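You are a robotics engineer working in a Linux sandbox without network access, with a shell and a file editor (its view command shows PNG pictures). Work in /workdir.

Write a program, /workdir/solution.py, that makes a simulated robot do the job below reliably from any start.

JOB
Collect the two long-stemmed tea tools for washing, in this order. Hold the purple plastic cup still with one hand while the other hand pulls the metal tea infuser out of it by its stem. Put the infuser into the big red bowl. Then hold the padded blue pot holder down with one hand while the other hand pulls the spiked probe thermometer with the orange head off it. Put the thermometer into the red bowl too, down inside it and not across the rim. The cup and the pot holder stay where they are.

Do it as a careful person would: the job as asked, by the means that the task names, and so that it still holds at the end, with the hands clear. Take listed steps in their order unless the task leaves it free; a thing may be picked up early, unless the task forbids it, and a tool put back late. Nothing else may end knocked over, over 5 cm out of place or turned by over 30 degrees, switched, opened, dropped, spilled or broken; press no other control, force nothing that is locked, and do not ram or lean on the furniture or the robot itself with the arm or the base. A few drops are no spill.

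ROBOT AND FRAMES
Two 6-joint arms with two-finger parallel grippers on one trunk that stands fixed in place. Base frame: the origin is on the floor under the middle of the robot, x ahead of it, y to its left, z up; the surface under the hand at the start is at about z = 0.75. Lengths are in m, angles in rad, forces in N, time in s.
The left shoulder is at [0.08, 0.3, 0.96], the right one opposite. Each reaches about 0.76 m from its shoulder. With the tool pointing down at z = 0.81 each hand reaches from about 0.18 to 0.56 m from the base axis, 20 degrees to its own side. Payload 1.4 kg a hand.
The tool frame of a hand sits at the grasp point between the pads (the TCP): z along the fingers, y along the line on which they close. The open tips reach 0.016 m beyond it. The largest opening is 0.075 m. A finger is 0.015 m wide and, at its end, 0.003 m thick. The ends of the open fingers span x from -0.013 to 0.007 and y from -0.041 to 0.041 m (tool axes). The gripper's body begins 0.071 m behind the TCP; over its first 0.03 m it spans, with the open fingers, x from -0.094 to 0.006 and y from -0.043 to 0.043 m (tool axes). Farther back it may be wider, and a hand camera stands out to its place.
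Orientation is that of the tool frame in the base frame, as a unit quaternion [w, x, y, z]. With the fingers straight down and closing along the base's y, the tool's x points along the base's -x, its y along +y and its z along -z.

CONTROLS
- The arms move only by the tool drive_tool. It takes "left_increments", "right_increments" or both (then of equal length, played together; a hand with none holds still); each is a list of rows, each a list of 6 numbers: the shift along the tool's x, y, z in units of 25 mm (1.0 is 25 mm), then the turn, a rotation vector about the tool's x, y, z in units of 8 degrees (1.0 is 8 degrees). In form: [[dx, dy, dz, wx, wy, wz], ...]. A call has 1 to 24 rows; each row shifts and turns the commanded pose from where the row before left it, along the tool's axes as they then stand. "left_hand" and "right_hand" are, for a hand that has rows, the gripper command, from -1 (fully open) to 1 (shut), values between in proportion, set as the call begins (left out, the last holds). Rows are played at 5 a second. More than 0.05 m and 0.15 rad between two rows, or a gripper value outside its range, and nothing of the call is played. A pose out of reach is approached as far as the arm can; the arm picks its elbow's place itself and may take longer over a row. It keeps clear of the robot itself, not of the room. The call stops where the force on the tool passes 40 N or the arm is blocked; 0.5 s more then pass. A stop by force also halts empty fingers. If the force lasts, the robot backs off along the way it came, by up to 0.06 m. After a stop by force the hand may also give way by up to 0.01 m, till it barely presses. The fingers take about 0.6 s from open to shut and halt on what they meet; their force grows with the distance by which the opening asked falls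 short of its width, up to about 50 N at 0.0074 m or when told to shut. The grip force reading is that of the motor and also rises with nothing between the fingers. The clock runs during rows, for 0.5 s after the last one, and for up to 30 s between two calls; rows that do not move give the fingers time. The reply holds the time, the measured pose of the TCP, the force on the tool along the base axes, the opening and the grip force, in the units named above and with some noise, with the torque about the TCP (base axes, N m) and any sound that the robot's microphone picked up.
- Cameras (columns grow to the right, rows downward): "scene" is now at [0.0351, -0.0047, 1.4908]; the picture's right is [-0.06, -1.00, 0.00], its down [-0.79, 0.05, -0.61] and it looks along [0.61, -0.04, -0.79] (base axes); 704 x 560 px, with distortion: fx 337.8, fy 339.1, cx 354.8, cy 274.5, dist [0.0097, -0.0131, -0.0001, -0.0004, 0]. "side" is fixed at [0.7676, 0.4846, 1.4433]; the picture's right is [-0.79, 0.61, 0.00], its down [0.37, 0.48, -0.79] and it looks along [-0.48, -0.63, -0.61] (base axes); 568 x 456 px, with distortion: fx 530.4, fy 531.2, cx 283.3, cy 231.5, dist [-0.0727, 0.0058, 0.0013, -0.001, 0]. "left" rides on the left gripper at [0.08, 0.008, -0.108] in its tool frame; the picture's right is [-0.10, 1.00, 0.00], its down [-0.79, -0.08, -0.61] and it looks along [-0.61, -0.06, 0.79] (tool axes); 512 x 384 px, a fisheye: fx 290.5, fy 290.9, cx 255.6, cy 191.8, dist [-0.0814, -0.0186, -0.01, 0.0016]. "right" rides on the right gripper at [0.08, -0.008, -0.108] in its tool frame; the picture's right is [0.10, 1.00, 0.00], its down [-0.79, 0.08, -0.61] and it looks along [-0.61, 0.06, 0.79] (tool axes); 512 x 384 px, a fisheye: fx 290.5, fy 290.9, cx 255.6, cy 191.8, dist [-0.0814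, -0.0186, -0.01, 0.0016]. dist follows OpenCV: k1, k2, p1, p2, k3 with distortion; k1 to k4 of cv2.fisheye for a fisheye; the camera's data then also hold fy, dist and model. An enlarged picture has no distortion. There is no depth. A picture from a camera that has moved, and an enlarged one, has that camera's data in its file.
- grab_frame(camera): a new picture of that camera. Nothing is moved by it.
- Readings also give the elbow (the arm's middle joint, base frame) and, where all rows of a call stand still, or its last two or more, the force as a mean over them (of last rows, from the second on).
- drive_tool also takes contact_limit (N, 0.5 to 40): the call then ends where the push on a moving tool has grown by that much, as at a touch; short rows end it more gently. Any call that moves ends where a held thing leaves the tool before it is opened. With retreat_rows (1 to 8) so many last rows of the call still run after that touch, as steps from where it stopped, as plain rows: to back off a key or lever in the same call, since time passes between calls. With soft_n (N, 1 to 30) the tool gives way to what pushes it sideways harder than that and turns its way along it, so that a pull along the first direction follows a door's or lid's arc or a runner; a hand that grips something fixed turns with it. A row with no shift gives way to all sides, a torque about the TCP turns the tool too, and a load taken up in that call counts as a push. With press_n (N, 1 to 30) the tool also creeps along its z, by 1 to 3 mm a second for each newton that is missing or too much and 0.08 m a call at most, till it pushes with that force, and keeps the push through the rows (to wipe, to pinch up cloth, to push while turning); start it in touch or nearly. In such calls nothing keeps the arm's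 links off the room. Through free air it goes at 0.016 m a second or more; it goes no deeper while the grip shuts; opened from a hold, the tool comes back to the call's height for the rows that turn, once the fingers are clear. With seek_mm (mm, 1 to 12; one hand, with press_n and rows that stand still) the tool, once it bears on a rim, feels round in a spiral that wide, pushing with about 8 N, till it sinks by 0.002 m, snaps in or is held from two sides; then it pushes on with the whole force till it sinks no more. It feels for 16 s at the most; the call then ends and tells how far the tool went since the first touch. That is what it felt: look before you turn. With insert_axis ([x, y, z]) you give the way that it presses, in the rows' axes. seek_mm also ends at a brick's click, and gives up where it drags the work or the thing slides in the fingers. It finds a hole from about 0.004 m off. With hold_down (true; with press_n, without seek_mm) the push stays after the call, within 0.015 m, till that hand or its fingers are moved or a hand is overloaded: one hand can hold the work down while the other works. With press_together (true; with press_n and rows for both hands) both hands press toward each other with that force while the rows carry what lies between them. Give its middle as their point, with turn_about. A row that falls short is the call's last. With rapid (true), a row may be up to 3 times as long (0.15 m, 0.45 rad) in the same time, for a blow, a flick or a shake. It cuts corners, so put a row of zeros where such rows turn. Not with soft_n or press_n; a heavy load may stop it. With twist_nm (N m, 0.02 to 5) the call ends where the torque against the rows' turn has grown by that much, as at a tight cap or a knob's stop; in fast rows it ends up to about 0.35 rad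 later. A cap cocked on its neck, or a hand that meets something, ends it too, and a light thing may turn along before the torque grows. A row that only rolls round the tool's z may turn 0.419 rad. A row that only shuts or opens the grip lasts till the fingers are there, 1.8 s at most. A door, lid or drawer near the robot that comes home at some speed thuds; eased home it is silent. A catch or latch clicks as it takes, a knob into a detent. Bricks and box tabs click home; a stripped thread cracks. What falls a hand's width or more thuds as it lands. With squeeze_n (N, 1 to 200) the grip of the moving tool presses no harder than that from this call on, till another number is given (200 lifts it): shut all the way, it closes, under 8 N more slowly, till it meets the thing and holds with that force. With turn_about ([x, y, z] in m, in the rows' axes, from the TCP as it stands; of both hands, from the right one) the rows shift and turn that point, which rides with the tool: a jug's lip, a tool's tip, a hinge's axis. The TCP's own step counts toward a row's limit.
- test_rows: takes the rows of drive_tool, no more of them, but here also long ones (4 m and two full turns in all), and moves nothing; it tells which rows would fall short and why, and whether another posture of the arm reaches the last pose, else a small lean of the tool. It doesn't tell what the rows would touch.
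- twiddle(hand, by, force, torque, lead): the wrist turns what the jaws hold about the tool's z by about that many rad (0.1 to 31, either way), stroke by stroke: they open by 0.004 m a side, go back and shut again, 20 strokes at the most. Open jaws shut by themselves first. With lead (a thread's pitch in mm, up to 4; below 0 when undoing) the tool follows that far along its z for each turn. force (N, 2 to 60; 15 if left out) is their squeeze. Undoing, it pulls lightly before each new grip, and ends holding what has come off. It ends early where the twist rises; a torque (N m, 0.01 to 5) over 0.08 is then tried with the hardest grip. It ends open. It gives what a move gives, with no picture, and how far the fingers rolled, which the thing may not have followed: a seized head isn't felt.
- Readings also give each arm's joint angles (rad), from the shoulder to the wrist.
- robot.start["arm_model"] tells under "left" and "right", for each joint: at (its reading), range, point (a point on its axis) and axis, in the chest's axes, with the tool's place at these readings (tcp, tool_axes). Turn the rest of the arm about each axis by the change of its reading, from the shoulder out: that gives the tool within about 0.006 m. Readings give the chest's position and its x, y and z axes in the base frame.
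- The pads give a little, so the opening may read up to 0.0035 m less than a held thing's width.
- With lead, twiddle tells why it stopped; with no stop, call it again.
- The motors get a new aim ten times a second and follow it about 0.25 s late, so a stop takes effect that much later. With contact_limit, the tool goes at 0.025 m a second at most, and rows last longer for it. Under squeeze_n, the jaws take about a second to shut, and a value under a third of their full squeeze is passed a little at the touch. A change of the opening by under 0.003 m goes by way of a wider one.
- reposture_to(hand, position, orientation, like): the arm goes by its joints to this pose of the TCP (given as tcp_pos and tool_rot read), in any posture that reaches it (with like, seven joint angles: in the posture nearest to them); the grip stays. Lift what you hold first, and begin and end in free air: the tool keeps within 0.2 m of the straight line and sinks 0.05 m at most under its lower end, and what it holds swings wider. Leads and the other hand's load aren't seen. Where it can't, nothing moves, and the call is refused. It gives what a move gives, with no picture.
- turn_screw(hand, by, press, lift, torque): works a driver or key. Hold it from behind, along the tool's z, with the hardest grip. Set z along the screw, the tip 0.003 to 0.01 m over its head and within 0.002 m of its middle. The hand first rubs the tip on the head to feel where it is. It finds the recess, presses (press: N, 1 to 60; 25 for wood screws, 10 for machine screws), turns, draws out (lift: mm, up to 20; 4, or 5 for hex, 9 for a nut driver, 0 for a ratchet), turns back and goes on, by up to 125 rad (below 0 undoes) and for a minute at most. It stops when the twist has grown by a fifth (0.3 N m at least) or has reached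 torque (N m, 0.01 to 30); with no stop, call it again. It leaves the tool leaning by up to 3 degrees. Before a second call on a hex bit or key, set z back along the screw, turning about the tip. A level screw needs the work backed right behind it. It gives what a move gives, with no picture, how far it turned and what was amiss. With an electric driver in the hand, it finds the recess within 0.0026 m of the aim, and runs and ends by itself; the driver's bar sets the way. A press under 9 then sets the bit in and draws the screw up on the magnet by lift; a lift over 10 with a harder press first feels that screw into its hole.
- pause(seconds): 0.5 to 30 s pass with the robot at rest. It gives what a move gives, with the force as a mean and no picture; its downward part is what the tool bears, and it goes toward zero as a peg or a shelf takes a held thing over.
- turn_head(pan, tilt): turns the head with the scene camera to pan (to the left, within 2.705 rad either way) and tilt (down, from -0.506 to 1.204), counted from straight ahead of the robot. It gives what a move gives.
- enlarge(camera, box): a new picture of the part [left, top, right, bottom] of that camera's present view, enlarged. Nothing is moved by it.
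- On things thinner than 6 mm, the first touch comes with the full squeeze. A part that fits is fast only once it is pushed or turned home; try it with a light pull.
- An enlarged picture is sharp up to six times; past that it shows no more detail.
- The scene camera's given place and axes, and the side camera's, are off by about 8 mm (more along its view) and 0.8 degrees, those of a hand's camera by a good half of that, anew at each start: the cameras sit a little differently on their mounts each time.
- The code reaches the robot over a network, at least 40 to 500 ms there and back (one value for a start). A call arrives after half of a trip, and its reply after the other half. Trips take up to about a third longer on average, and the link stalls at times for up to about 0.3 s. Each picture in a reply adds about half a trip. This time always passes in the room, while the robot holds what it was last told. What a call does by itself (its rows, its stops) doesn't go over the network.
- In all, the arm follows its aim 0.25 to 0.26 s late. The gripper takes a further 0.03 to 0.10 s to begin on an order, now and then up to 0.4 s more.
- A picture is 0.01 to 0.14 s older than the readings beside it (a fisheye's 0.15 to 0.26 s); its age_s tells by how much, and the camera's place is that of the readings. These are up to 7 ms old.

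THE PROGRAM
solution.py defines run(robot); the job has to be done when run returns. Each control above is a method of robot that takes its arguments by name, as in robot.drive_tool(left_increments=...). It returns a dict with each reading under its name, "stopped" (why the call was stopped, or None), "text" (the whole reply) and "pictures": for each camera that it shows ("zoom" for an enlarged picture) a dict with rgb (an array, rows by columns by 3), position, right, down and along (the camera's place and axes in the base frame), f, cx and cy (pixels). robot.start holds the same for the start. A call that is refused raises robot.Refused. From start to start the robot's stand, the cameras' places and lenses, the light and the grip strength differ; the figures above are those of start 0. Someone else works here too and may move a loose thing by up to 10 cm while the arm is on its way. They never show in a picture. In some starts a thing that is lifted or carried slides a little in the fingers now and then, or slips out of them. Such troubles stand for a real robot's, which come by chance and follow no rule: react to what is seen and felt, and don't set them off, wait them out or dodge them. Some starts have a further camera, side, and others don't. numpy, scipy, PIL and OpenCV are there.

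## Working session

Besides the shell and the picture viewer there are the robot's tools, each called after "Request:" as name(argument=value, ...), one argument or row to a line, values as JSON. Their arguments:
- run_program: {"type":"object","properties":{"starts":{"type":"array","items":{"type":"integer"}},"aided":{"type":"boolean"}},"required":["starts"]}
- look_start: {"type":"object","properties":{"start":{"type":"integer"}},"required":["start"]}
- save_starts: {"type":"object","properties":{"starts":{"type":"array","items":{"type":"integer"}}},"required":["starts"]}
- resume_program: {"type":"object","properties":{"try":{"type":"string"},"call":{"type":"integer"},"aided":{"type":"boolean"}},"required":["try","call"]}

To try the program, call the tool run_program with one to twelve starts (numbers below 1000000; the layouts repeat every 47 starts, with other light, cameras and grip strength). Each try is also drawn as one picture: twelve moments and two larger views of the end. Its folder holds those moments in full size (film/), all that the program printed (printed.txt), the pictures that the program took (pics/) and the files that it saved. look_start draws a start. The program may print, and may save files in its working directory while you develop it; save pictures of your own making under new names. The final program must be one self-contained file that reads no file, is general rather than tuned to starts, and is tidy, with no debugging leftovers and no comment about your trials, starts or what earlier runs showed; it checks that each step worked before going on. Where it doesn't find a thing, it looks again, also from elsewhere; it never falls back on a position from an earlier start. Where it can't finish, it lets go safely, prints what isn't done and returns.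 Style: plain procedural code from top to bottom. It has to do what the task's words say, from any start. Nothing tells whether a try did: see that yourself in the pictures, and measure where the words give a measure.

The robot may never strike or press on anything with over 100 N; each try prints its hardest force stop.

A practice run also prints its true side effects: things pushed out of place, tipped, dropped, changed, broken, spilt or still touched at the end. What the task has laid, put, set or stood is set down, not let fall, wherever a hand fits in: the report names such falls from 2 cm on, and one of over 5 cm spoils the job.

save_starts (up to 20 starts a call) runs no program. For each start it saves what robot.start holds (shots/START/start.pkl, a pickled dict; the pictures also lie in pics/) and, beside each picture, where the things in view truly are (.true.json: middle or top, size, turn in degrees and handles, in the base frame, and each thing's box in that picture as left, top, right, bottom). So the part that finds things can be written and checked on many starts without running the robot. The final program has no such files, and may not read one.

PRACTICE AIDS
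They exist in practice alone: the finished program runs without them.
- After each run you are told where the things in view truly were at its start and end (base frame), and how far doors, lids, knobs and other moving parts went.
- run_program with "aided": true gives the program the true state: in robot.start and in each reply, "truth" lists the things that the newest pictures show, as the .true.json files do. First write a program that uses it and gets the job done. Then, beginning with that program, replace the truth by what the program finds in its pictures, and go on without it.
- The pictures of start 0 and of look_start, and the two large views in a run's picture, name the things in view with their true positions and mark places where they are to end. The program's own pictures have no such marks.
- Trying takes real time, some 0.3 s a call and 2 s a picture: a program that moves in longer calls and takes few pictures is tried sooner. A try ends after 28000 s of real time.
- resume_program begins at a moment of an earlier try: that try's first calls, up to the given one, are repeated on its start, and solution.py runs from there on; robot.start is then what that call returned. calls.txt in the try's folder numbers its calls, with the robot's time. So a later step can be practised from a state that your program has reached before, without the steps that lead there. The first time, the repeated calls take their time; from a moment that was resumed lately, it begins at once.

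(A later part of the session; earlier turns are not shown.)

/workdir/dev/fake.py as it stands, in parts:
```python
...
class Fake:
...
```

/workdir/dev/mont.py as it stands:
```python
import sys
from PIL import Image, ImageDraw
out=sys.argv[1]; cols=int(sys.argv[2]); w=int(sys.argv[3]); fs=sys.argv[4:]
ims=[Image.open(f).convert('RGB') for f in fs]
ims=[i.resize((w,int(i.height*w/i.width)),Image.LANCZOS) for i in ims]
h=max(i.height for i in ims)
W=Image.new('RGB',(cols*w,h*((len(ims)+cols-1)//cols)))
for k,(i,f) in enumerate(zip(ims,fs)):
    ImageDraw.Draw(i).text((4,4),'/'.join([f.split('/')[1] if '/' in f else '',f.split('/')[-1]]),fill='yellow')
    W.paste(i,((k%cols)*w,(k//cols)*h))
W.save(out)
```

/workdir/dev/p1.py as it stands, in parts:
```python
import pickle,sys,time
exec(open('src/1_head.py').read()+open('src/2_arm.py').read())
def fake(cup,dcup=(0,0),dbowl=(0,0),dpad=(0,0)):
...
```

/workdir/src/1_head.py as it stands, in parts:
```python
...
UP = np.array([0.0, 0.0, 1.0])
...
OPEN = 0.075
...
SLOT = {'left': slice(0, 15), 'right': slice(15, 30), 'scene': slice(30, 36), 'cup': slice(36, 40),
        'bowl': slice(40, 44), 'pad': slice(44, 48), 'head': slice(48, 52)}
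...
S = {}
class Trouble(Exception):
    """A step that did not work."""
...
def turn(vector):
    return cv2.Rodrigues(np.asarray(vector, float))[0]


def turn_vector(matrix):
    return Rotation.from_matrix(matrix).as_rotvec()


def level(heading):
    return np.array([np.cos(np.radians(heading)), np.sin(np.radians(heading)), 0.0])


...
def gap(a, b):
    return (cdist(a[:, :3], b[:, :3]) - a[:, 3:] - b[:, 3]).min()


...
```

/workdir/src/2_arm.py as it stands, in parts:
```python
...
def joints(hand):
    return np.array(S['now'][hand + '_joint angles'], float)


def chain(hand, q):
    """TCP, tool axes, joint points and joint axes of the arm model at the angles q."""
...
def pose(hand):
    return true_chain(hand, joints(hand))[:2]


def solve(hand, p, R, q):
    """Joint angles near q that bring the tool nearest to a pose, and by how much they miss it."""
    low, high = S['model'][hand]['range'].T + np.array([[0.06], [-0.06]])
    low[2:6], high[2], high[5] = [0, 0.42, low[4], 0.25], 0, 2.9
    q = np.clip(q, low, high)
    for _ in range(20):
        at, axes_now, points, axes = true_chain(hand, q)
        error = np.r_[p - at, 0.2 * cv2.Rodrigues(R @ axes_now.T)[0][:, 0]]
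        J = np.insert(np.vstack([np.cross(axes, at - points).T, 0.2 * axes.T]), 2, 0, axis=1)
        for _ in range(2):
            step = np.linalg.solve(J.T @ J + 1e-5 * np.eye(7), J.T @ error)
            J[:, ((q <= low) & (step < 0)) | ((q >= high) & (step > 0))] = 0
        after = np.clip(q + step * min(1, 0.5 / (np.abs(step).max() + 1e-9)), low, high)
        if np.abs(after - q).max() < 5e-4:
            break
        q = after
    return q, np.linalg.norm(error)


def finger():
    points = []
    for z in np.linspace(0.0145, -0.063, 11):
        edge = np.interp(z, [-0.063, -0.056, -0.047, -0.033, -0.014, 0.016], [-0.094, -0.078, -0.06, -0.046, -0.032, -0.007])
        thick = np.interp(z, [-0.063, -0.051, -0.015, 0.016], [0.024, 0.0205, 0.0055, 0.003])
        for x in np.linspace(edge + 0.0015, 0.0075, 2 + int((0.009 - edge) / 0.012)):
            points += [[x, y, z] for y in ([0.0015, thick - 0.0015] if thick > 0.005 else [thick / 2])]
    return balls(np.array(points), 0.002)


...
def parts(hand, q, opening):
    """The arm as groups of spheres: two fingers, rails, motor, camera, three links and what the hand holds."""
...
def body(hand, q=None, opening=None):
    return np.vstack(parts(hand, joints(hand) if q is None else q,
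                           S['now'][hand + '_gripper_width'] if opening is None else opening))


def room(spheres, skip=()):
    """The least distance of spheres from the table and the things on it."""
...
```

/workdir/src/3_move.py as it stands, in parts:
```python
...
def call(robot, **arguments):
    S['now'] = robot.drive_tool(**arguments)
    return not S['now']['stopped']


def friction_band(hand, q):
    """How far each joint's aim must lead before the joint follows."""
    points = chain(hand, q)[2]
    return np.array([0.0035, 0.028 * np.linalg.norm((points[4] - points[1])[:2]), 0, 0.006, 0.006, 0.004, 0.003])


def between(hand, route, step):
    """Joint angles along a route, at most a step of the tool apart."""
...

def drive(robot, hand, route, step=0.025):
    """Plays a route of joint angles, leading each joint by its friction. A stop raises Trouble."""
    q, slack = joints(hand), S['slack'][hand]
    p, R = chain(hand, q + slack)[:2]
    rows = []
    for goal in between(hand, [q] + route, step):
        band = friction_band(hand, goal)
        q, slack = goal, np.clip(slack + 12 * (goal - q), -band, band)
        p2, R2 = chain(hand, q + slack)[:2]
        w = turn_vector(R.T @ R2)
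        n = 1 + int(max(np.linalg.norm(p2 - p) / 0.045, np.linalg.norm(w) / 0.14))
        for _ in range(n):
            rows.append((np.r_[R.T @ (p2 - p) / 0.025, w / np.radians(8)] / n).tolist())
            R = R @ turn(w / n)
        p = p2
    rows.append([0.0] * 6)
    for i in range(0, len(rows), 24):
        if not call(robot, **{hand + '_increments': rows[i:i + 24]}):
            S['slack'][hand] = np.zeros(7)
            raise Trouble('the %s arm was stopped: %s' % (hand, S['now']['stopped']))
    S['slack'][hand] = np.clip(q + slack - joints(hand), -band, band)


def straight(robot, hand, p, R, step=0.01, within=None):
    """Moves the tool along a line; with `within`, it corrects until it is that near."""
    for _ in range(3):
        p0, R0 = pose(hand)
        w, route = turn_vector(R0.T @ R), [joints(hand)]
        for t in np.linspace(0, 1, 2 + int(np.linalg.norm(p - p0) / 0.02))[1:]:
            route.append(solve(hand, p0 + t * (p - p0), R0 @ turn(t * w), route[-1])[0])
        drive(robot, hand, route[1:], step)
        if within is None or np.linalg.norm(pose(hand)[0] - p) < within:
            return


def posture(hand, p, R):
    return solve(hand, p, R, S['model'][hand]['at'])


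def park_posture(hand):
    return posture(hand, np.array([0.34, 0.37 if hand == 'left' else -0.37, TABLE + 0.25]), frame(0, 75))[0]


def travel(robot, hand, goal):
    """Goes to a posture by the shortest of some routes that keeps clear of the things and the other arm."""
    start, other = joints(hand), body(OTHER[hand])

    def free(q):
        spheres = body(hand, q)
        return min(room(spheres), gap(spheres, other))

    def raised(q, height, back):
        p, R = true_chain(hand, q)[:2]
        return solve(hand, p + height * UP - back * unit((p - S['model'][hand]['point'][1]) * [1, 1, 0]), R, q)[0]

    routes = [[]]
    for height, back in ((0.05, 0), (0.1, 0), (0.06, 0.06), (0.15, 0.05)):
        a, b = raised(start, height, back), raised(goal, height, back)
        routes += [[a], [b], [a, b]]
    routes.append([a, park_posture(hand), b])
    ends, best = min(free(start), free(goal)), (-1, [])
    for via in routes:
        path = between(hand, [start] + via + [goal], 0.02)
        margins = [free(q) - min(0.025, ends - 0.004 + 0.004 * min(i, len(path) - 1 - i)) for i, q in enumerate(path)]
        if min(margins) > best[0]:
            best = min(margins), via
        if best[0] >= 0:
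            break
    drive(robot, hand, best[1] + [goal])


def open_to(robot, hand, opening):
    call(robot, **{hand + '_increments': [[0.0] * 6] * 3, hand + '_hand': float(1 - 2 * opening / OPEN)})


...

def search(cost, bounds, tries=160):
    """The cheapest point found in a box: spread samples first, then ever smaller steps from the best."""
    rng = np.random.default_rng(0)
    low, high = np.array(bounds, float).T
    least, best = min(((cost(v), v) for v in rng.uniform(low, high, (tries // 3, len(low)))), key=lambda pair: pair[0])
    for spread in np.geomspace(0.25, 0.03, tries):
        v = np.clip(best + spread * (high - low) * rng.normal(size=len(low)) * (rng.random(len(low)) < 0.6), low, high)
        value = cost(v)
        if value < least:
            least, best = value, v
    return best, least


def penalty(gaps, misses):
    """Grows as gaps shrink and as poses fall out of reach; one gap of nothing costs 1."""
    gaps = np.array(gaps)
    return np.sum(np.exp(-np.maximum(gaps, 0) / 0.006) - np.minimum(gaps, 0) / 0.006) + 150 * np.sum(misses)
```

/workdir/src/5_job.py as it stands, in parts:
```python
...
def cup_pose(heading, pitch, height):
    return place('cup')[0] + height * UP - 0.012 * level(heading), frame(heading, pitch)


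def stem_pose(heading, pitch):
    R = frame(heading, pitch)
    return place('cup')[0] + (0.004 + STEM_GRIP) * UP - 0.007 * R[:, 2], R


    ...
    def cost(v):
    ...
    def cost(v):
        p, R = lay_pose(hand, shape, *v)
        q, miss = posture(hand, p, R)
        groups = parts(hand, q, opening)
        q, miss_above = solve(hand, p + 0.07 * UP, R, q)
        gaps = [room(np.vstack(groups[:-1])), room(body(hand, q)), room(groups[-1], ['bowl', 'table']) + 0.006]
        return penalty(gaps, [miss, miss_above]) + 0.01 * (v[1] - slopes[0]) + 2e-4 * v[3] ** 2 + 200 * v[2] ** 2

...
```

View /workdir/dev/m.png

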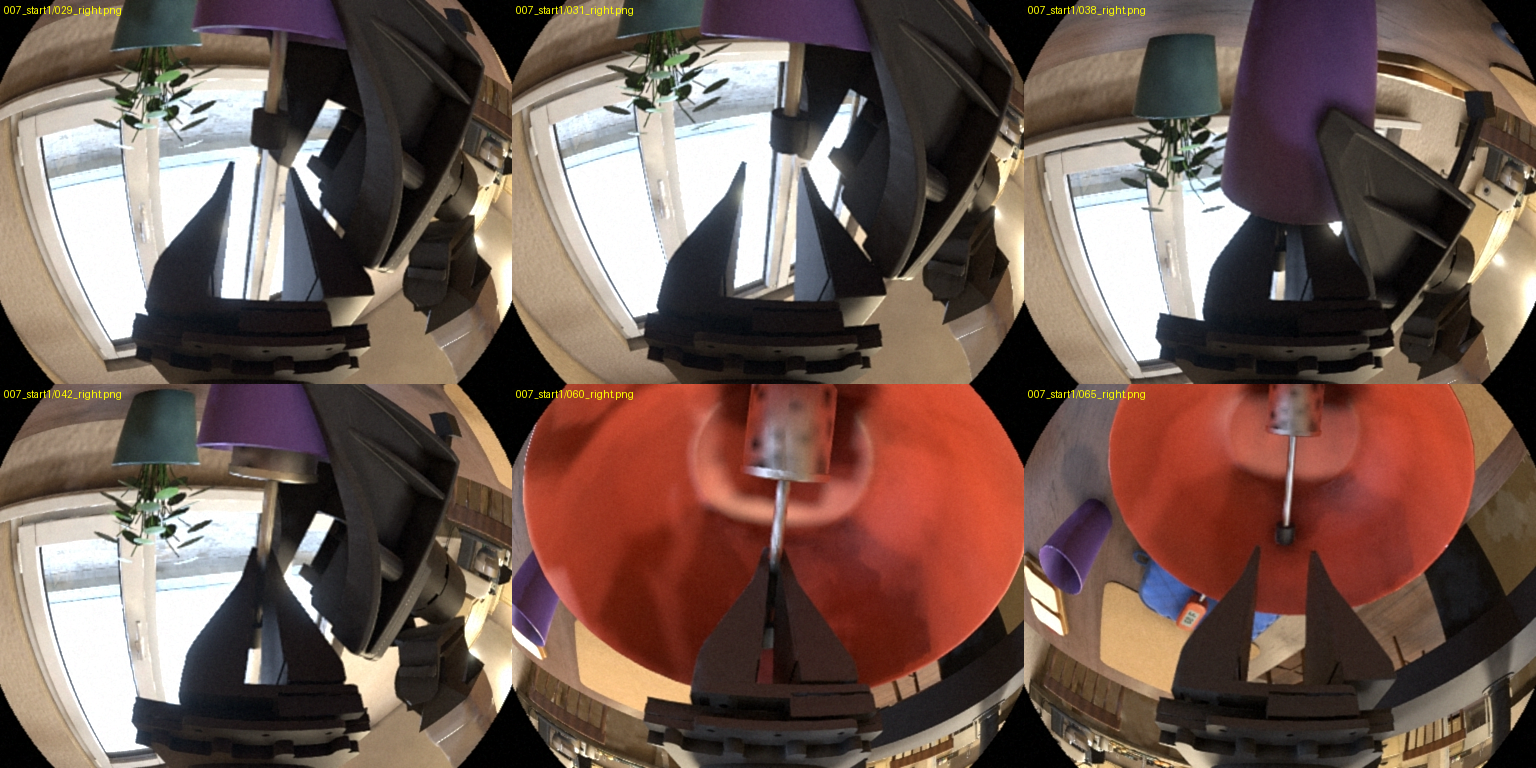

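```bash
cd /workdir && cp -r src src_v1 && python3 - <<'E'
import re
def sub(f,a,b):
    s=open(f).read(); assert a in s,(f,a); open(f,'w').write(s.replace(a,b))
f='src/2_arm.py'
sub(f,"""    q = np.clip(q, low, high)
    for _ in range(20):
""","""    q = np.clip(q, low, high)
    for _ in range(20):
        high[4] = 1.45 - 0.35 * abs(q[5] - 1.57)
""")
sub(f,"""    for z in np.linspace(0.0145, -0.063, 11):
        edge = np.interp(z, [-0.063, -0.056, -0.047, -0.033, -0.014, 0.016], [-0.094, -0.078, -0.06, -0.046, -0.032, -0.007])
        thick = np.interp(z, [-0.063, -0.051, -0.015, 0.016], [0.024, 0.0205, 0.0055, 0.003])
""","""    for z in np.linspace(0.0145, -0.067, 10):
        edge, thick = np.interp(z, [-0.058, 0.016], [-0.094, -0.011]), np.interp(z, [-0.058, 0.016], [0.025, 0.003])
""")
f='src/3_move.py'
s=open(f).read()
a=s.index("def drive(");b=s.index("def posture(")
s=s[:a]+'''def drive(robot, hand, route, step=0.025):
    """Plays a route of joint angles, leading each joint by its friction; returns how far off the tool ends."""
    q, slack = joints(hand), S['slack'][hand]
    p, R = chain(hand, q + slack)[:2]
    rows = []
    for goal in between(hand, [q] + route, step):
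        band = friction_band(hand, goal)
        q, slack = goal, np.clip(slack + 12 * (goal - q), -band, band)
        p2, R2 = chain(hand, q + slack)[:2]
        w = turn_vector(R.T @ R2)
        n = 1 + int(max(np.linalg.norm(p2 - p) / (1.8 * step), np.linalg.norm(w) / 0.14))
        for _ in range(n):
            rows.append((np.r_[R.T @ (p2 - p) / 0.025, w / np.radians(8)] / n).tolist())
            R = R @ turn(w / n)
        p = p2
    rows += [[0.0] * 6] * 2
    for i in range(0, len(rows), 24):
        if not call(robot, **{hand + '_increments': rows[i:i + 24]}):
            S['slack'][hand] = np.zeros(7)
            raise Trouble('the %s arm was stopped: %s' % (hand, S['now']['stopped']))
    S['slack'][hand] = q + slack - joints(hand)
    return np.linalg.norm(chain(hand, q)[0] - chain(hand, joints(hand))[0])


def settle(hand):
    """In free air, the part of the lead that friction does not explain is sag: later moves keep it up."""
    band = friction_band(hand, joints(hand))
    sag = S['slack'][hand] - np.clip(S['slack'][hand], -band, band)
    S['slack'][hand] = S['slack'][hand] - sag
    return sag


def line(hand, p, R):
    """Postures along a straight line from where the tool is to a pose."""
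    p0, R0 = pose(hand)
    w, route = turn_vector(R0.T @ R), [joints(hand)]
    for t in np.linspace(0, 1, 2 + int(np.linalg.norm(p - p0) / 0.02))[1:]:
        route.append(solve(hand, p0 + t * (p - p0), R0 @ turn(t * w), route[-1])[0])
    return route[1:]


def straight(robot, hand, p, R, within=0.012, step=0.007):
    """Moves the tool along a line through free air and corrects until it is that near."""
    sag = 0
    for _ in range(3):
        drive(robot, hand, line(hand, p, R), step)
        miss = np.linalg.norm(pose(hand)[0] - p)
        if miss > 0.035:
            break
        sag = sag + settle(hand)
        if miss < within:
            return
    if miss > within + 0.004:
        S['slack'][hand] = S['slack'][hand] + sag
        raise Trouble('the %s hand did not get where it was sent' % hand)


'''+s[b:]
s=s.replace('''    drive(robot, hand, best[1] + [goal])
''','''    return best[1] + [goal]


def travel(robot, hand, p, R):
    if drive(robot, hand, way_to(hand, posture(hand, p, R)[0])) > 0.045:
        raise Trouble('the %s arm was held up' % hand)
    settle(hand)


def back_out(robot, hand):
    """If the hand is at work on something, it lets go and leaves by the way noted for that."""
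    if hand in S['exit']:
        opening, shift = S['exit'].pop(hand)
        if opening:
            open_to(robot, hand, opening)
        p, R = pose(hand)
        drive(robot, hand, line(hand, p + shift, R), 0.008)
        settle(hand)


def park(robot, hand):
    back_out(robot, hand)
    if np.abs(joints(hand) - park_posture(hand)).max() > 0.1:
        drive(robot, hand, way_to(hand, park_posture(hand)))
        settle(hand)
''').replace('''def travel(robot, hand, goal):
    """Goes to a posture by the shortest of some routes that keeps clear of the things and the other arm."""''','''def way_to(hand, goal):
    """The shortest of some routes to a posture that keeps clear of the things and the other arm."""''')
a=s.index("def search(");b=s.index("def penalty(")
s=s[:a]+'''def search(cost, bounds, tries=300, near=None):
    """The cheapest point found in a box: spread samples first, then ever smaller steps from the best."""
    rng = np.random.default_rng(0)
    low, high = np.array(bounds, float).T
    samples = rng.uniform(low, high, (tries // 3, len(low))) if near is None else [near]
    least, best = min(((cost(v), v) for v in samples), key=lambda pair: pair[0])
    for spread in np.geomspace(0.25 if near is None else 0.08, 0.02, tries):
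        v = np.clip(best + spread * (high - low) * rng.normal(size=len(low)) * (rng.random(len(low)) < 0.5), low, high)
        value = cost(v)
        if value < least:
            least, best = value, v
    return best, least


'''+s[b:]
open(f,'w').write(s)
E
cat > dev/p2.py <<'E'
import sys;sys.path.insert(0,'dev')
from fake import *
np.set_printoptions(suppress=True,linewidth=200,precision=3)
for n in range(5):
    f=Fake(n,0);T=f.T;globals().update({k:v for k,v in T.items() if not k.startswith('__') and k!='call'})
    for h in('left','right'):S['x'][SLOT[h]]=0
    def parts_(v):
        p, R = cup_pose(*v[:3])
        q, miss = posture('left', p, R)
        left = parts('left', q, OPEN)
        gaps = [room(np.vstack(left[:2]), ['cup','infuser']), room(np.vstack(left[2:]))]
        misses = [miss, solve('left', p - 0.04 * level(v[0]), R, q)[1]]
        wide,left=np.vstack(left),body('left',q,0.066)
        p, R = stem_pose(*v[3:])
        q = S['model']['right']['at']
        for height, opening in ((0, 0.014), (0.035, 0.005), (0.07, 0.005), (0.11, 0.005)):
            q, miss = solve('right', p + height * UP, R, q)
            right = parts('right', q, opening)
            gaps += [room(np.vstack(right[2:]), ['infuser']), gap(np.vstack(right), left if height else wide)]
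            misses.append(miss)
        return gaps,misses
    t=time.time()
    v, value = search(lambda v:penalty(*parts_(v))+4*(v[2]-0.05), [(-110, -35), (15, 38), (0.05, 0.07), (-5, 70), (2, 16)],400)
    g,m=parts_(v);print(n,v,round(value,2),np.array(g)*1000,np.array(m)*1000,round(time.time()-t))
E
python3 dev/p2.py
```

```text
0 [-89.215  26.356   0.066  70.      5.794] 0.35 [40.    20.841 18.854 19.66  22.259 25.075 15.173 20.338 30.    38.082] [0.001 0.001 0.004 0.007 0.007 0.012] 7
1 [-76.8    25.267   0.065  64.17    3.049] 0.57 [40.    17.21  12.664 12.853 19.647 21.03  13.213 22.469 30.    40.541] [0.007 0.001 0.001 0.001 0.001 0.   ] 8
2 [-83.298  26.014   0.066  70.      8.978] 0.31 [40.    19.198 25.398 17.532 21.654 24.319 17.742 21.125 30.    39.19 ] [0.001 0.001 0.015 0.014 0.016 0.   ] 9
3 [-77.914  25.431   0.067  70.      6.961] 0.36 [40.    18.889 21.542 15.687 22.363 23.2   16.271 22.1   30.    39.304] [0.003 0.    0.001 0.    0.    0.002] 7
4 [-86.732  25.915   0.066  70.      7.663] 0.29 [40.    19.69  23.168 19.167 23.704 24.977 18.299 21.162 30.    38.779] [0.004 0.003 0.005 0.009 0.009 0.017] 8
```

```bash
cd /workdir && sed -i 's/(-5, 70), (2, 16)/(20, 100), (2, 16)/' dev/p2.py && python3 dev/p2.py; python3 dev/mont.py dev/m.png 3 512 runs/007_start1/pics/089_left.png runs/007_start1/pics/091_left.png runs/007_start1/pics/117_left.png runs/007_start1/pics/121_left.png runs/007_start1/pics/124_left.png runs/007_start1/pics/126_left.png
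```

```text
0 [-89.228  25.84    0.068  90.732   9.989] 0.19 [40.    21.467 28.638 24.262 30.    26.999 30.    21.603 30.    38.011] [0.001 0.001 0.002 0.    0.    0.001] 10
1 [-76.759  25.539   0.065  65.028   2.   ] 0.58 [40.    17.378 10.343 13.114 20.937 21.064 15.793 21.793 30.    40.545] [0.009 0.001 0.002 0.001 0.001 0.   ] 12
2 [-83.269  25.981   0.067  79.141   9.692] 0.21 [40.    20.542 27.939 21.136 30.    25.785 30.    20.839 30.    38.2  ] [0.001 0.001 0.    0.    0.    0.   ] 12
3 [-78.039  25.486   0.066  73.463   4.833] 0.31 [40.    18.173 16.668 17.032 30.    23.994 23.343 22.31  30.    39.87 ] [0.006 0.    0.008 0.    0.001 0.001] 11
4 [-86.703  25.96    0.067  85.982  10.614] 0.19 [40.    20.537 30.    23.622 30.    26.042 30.    21.11  30.    38.458] [0.003 0.003 0.005 0.    0.    0.   ] 11
```

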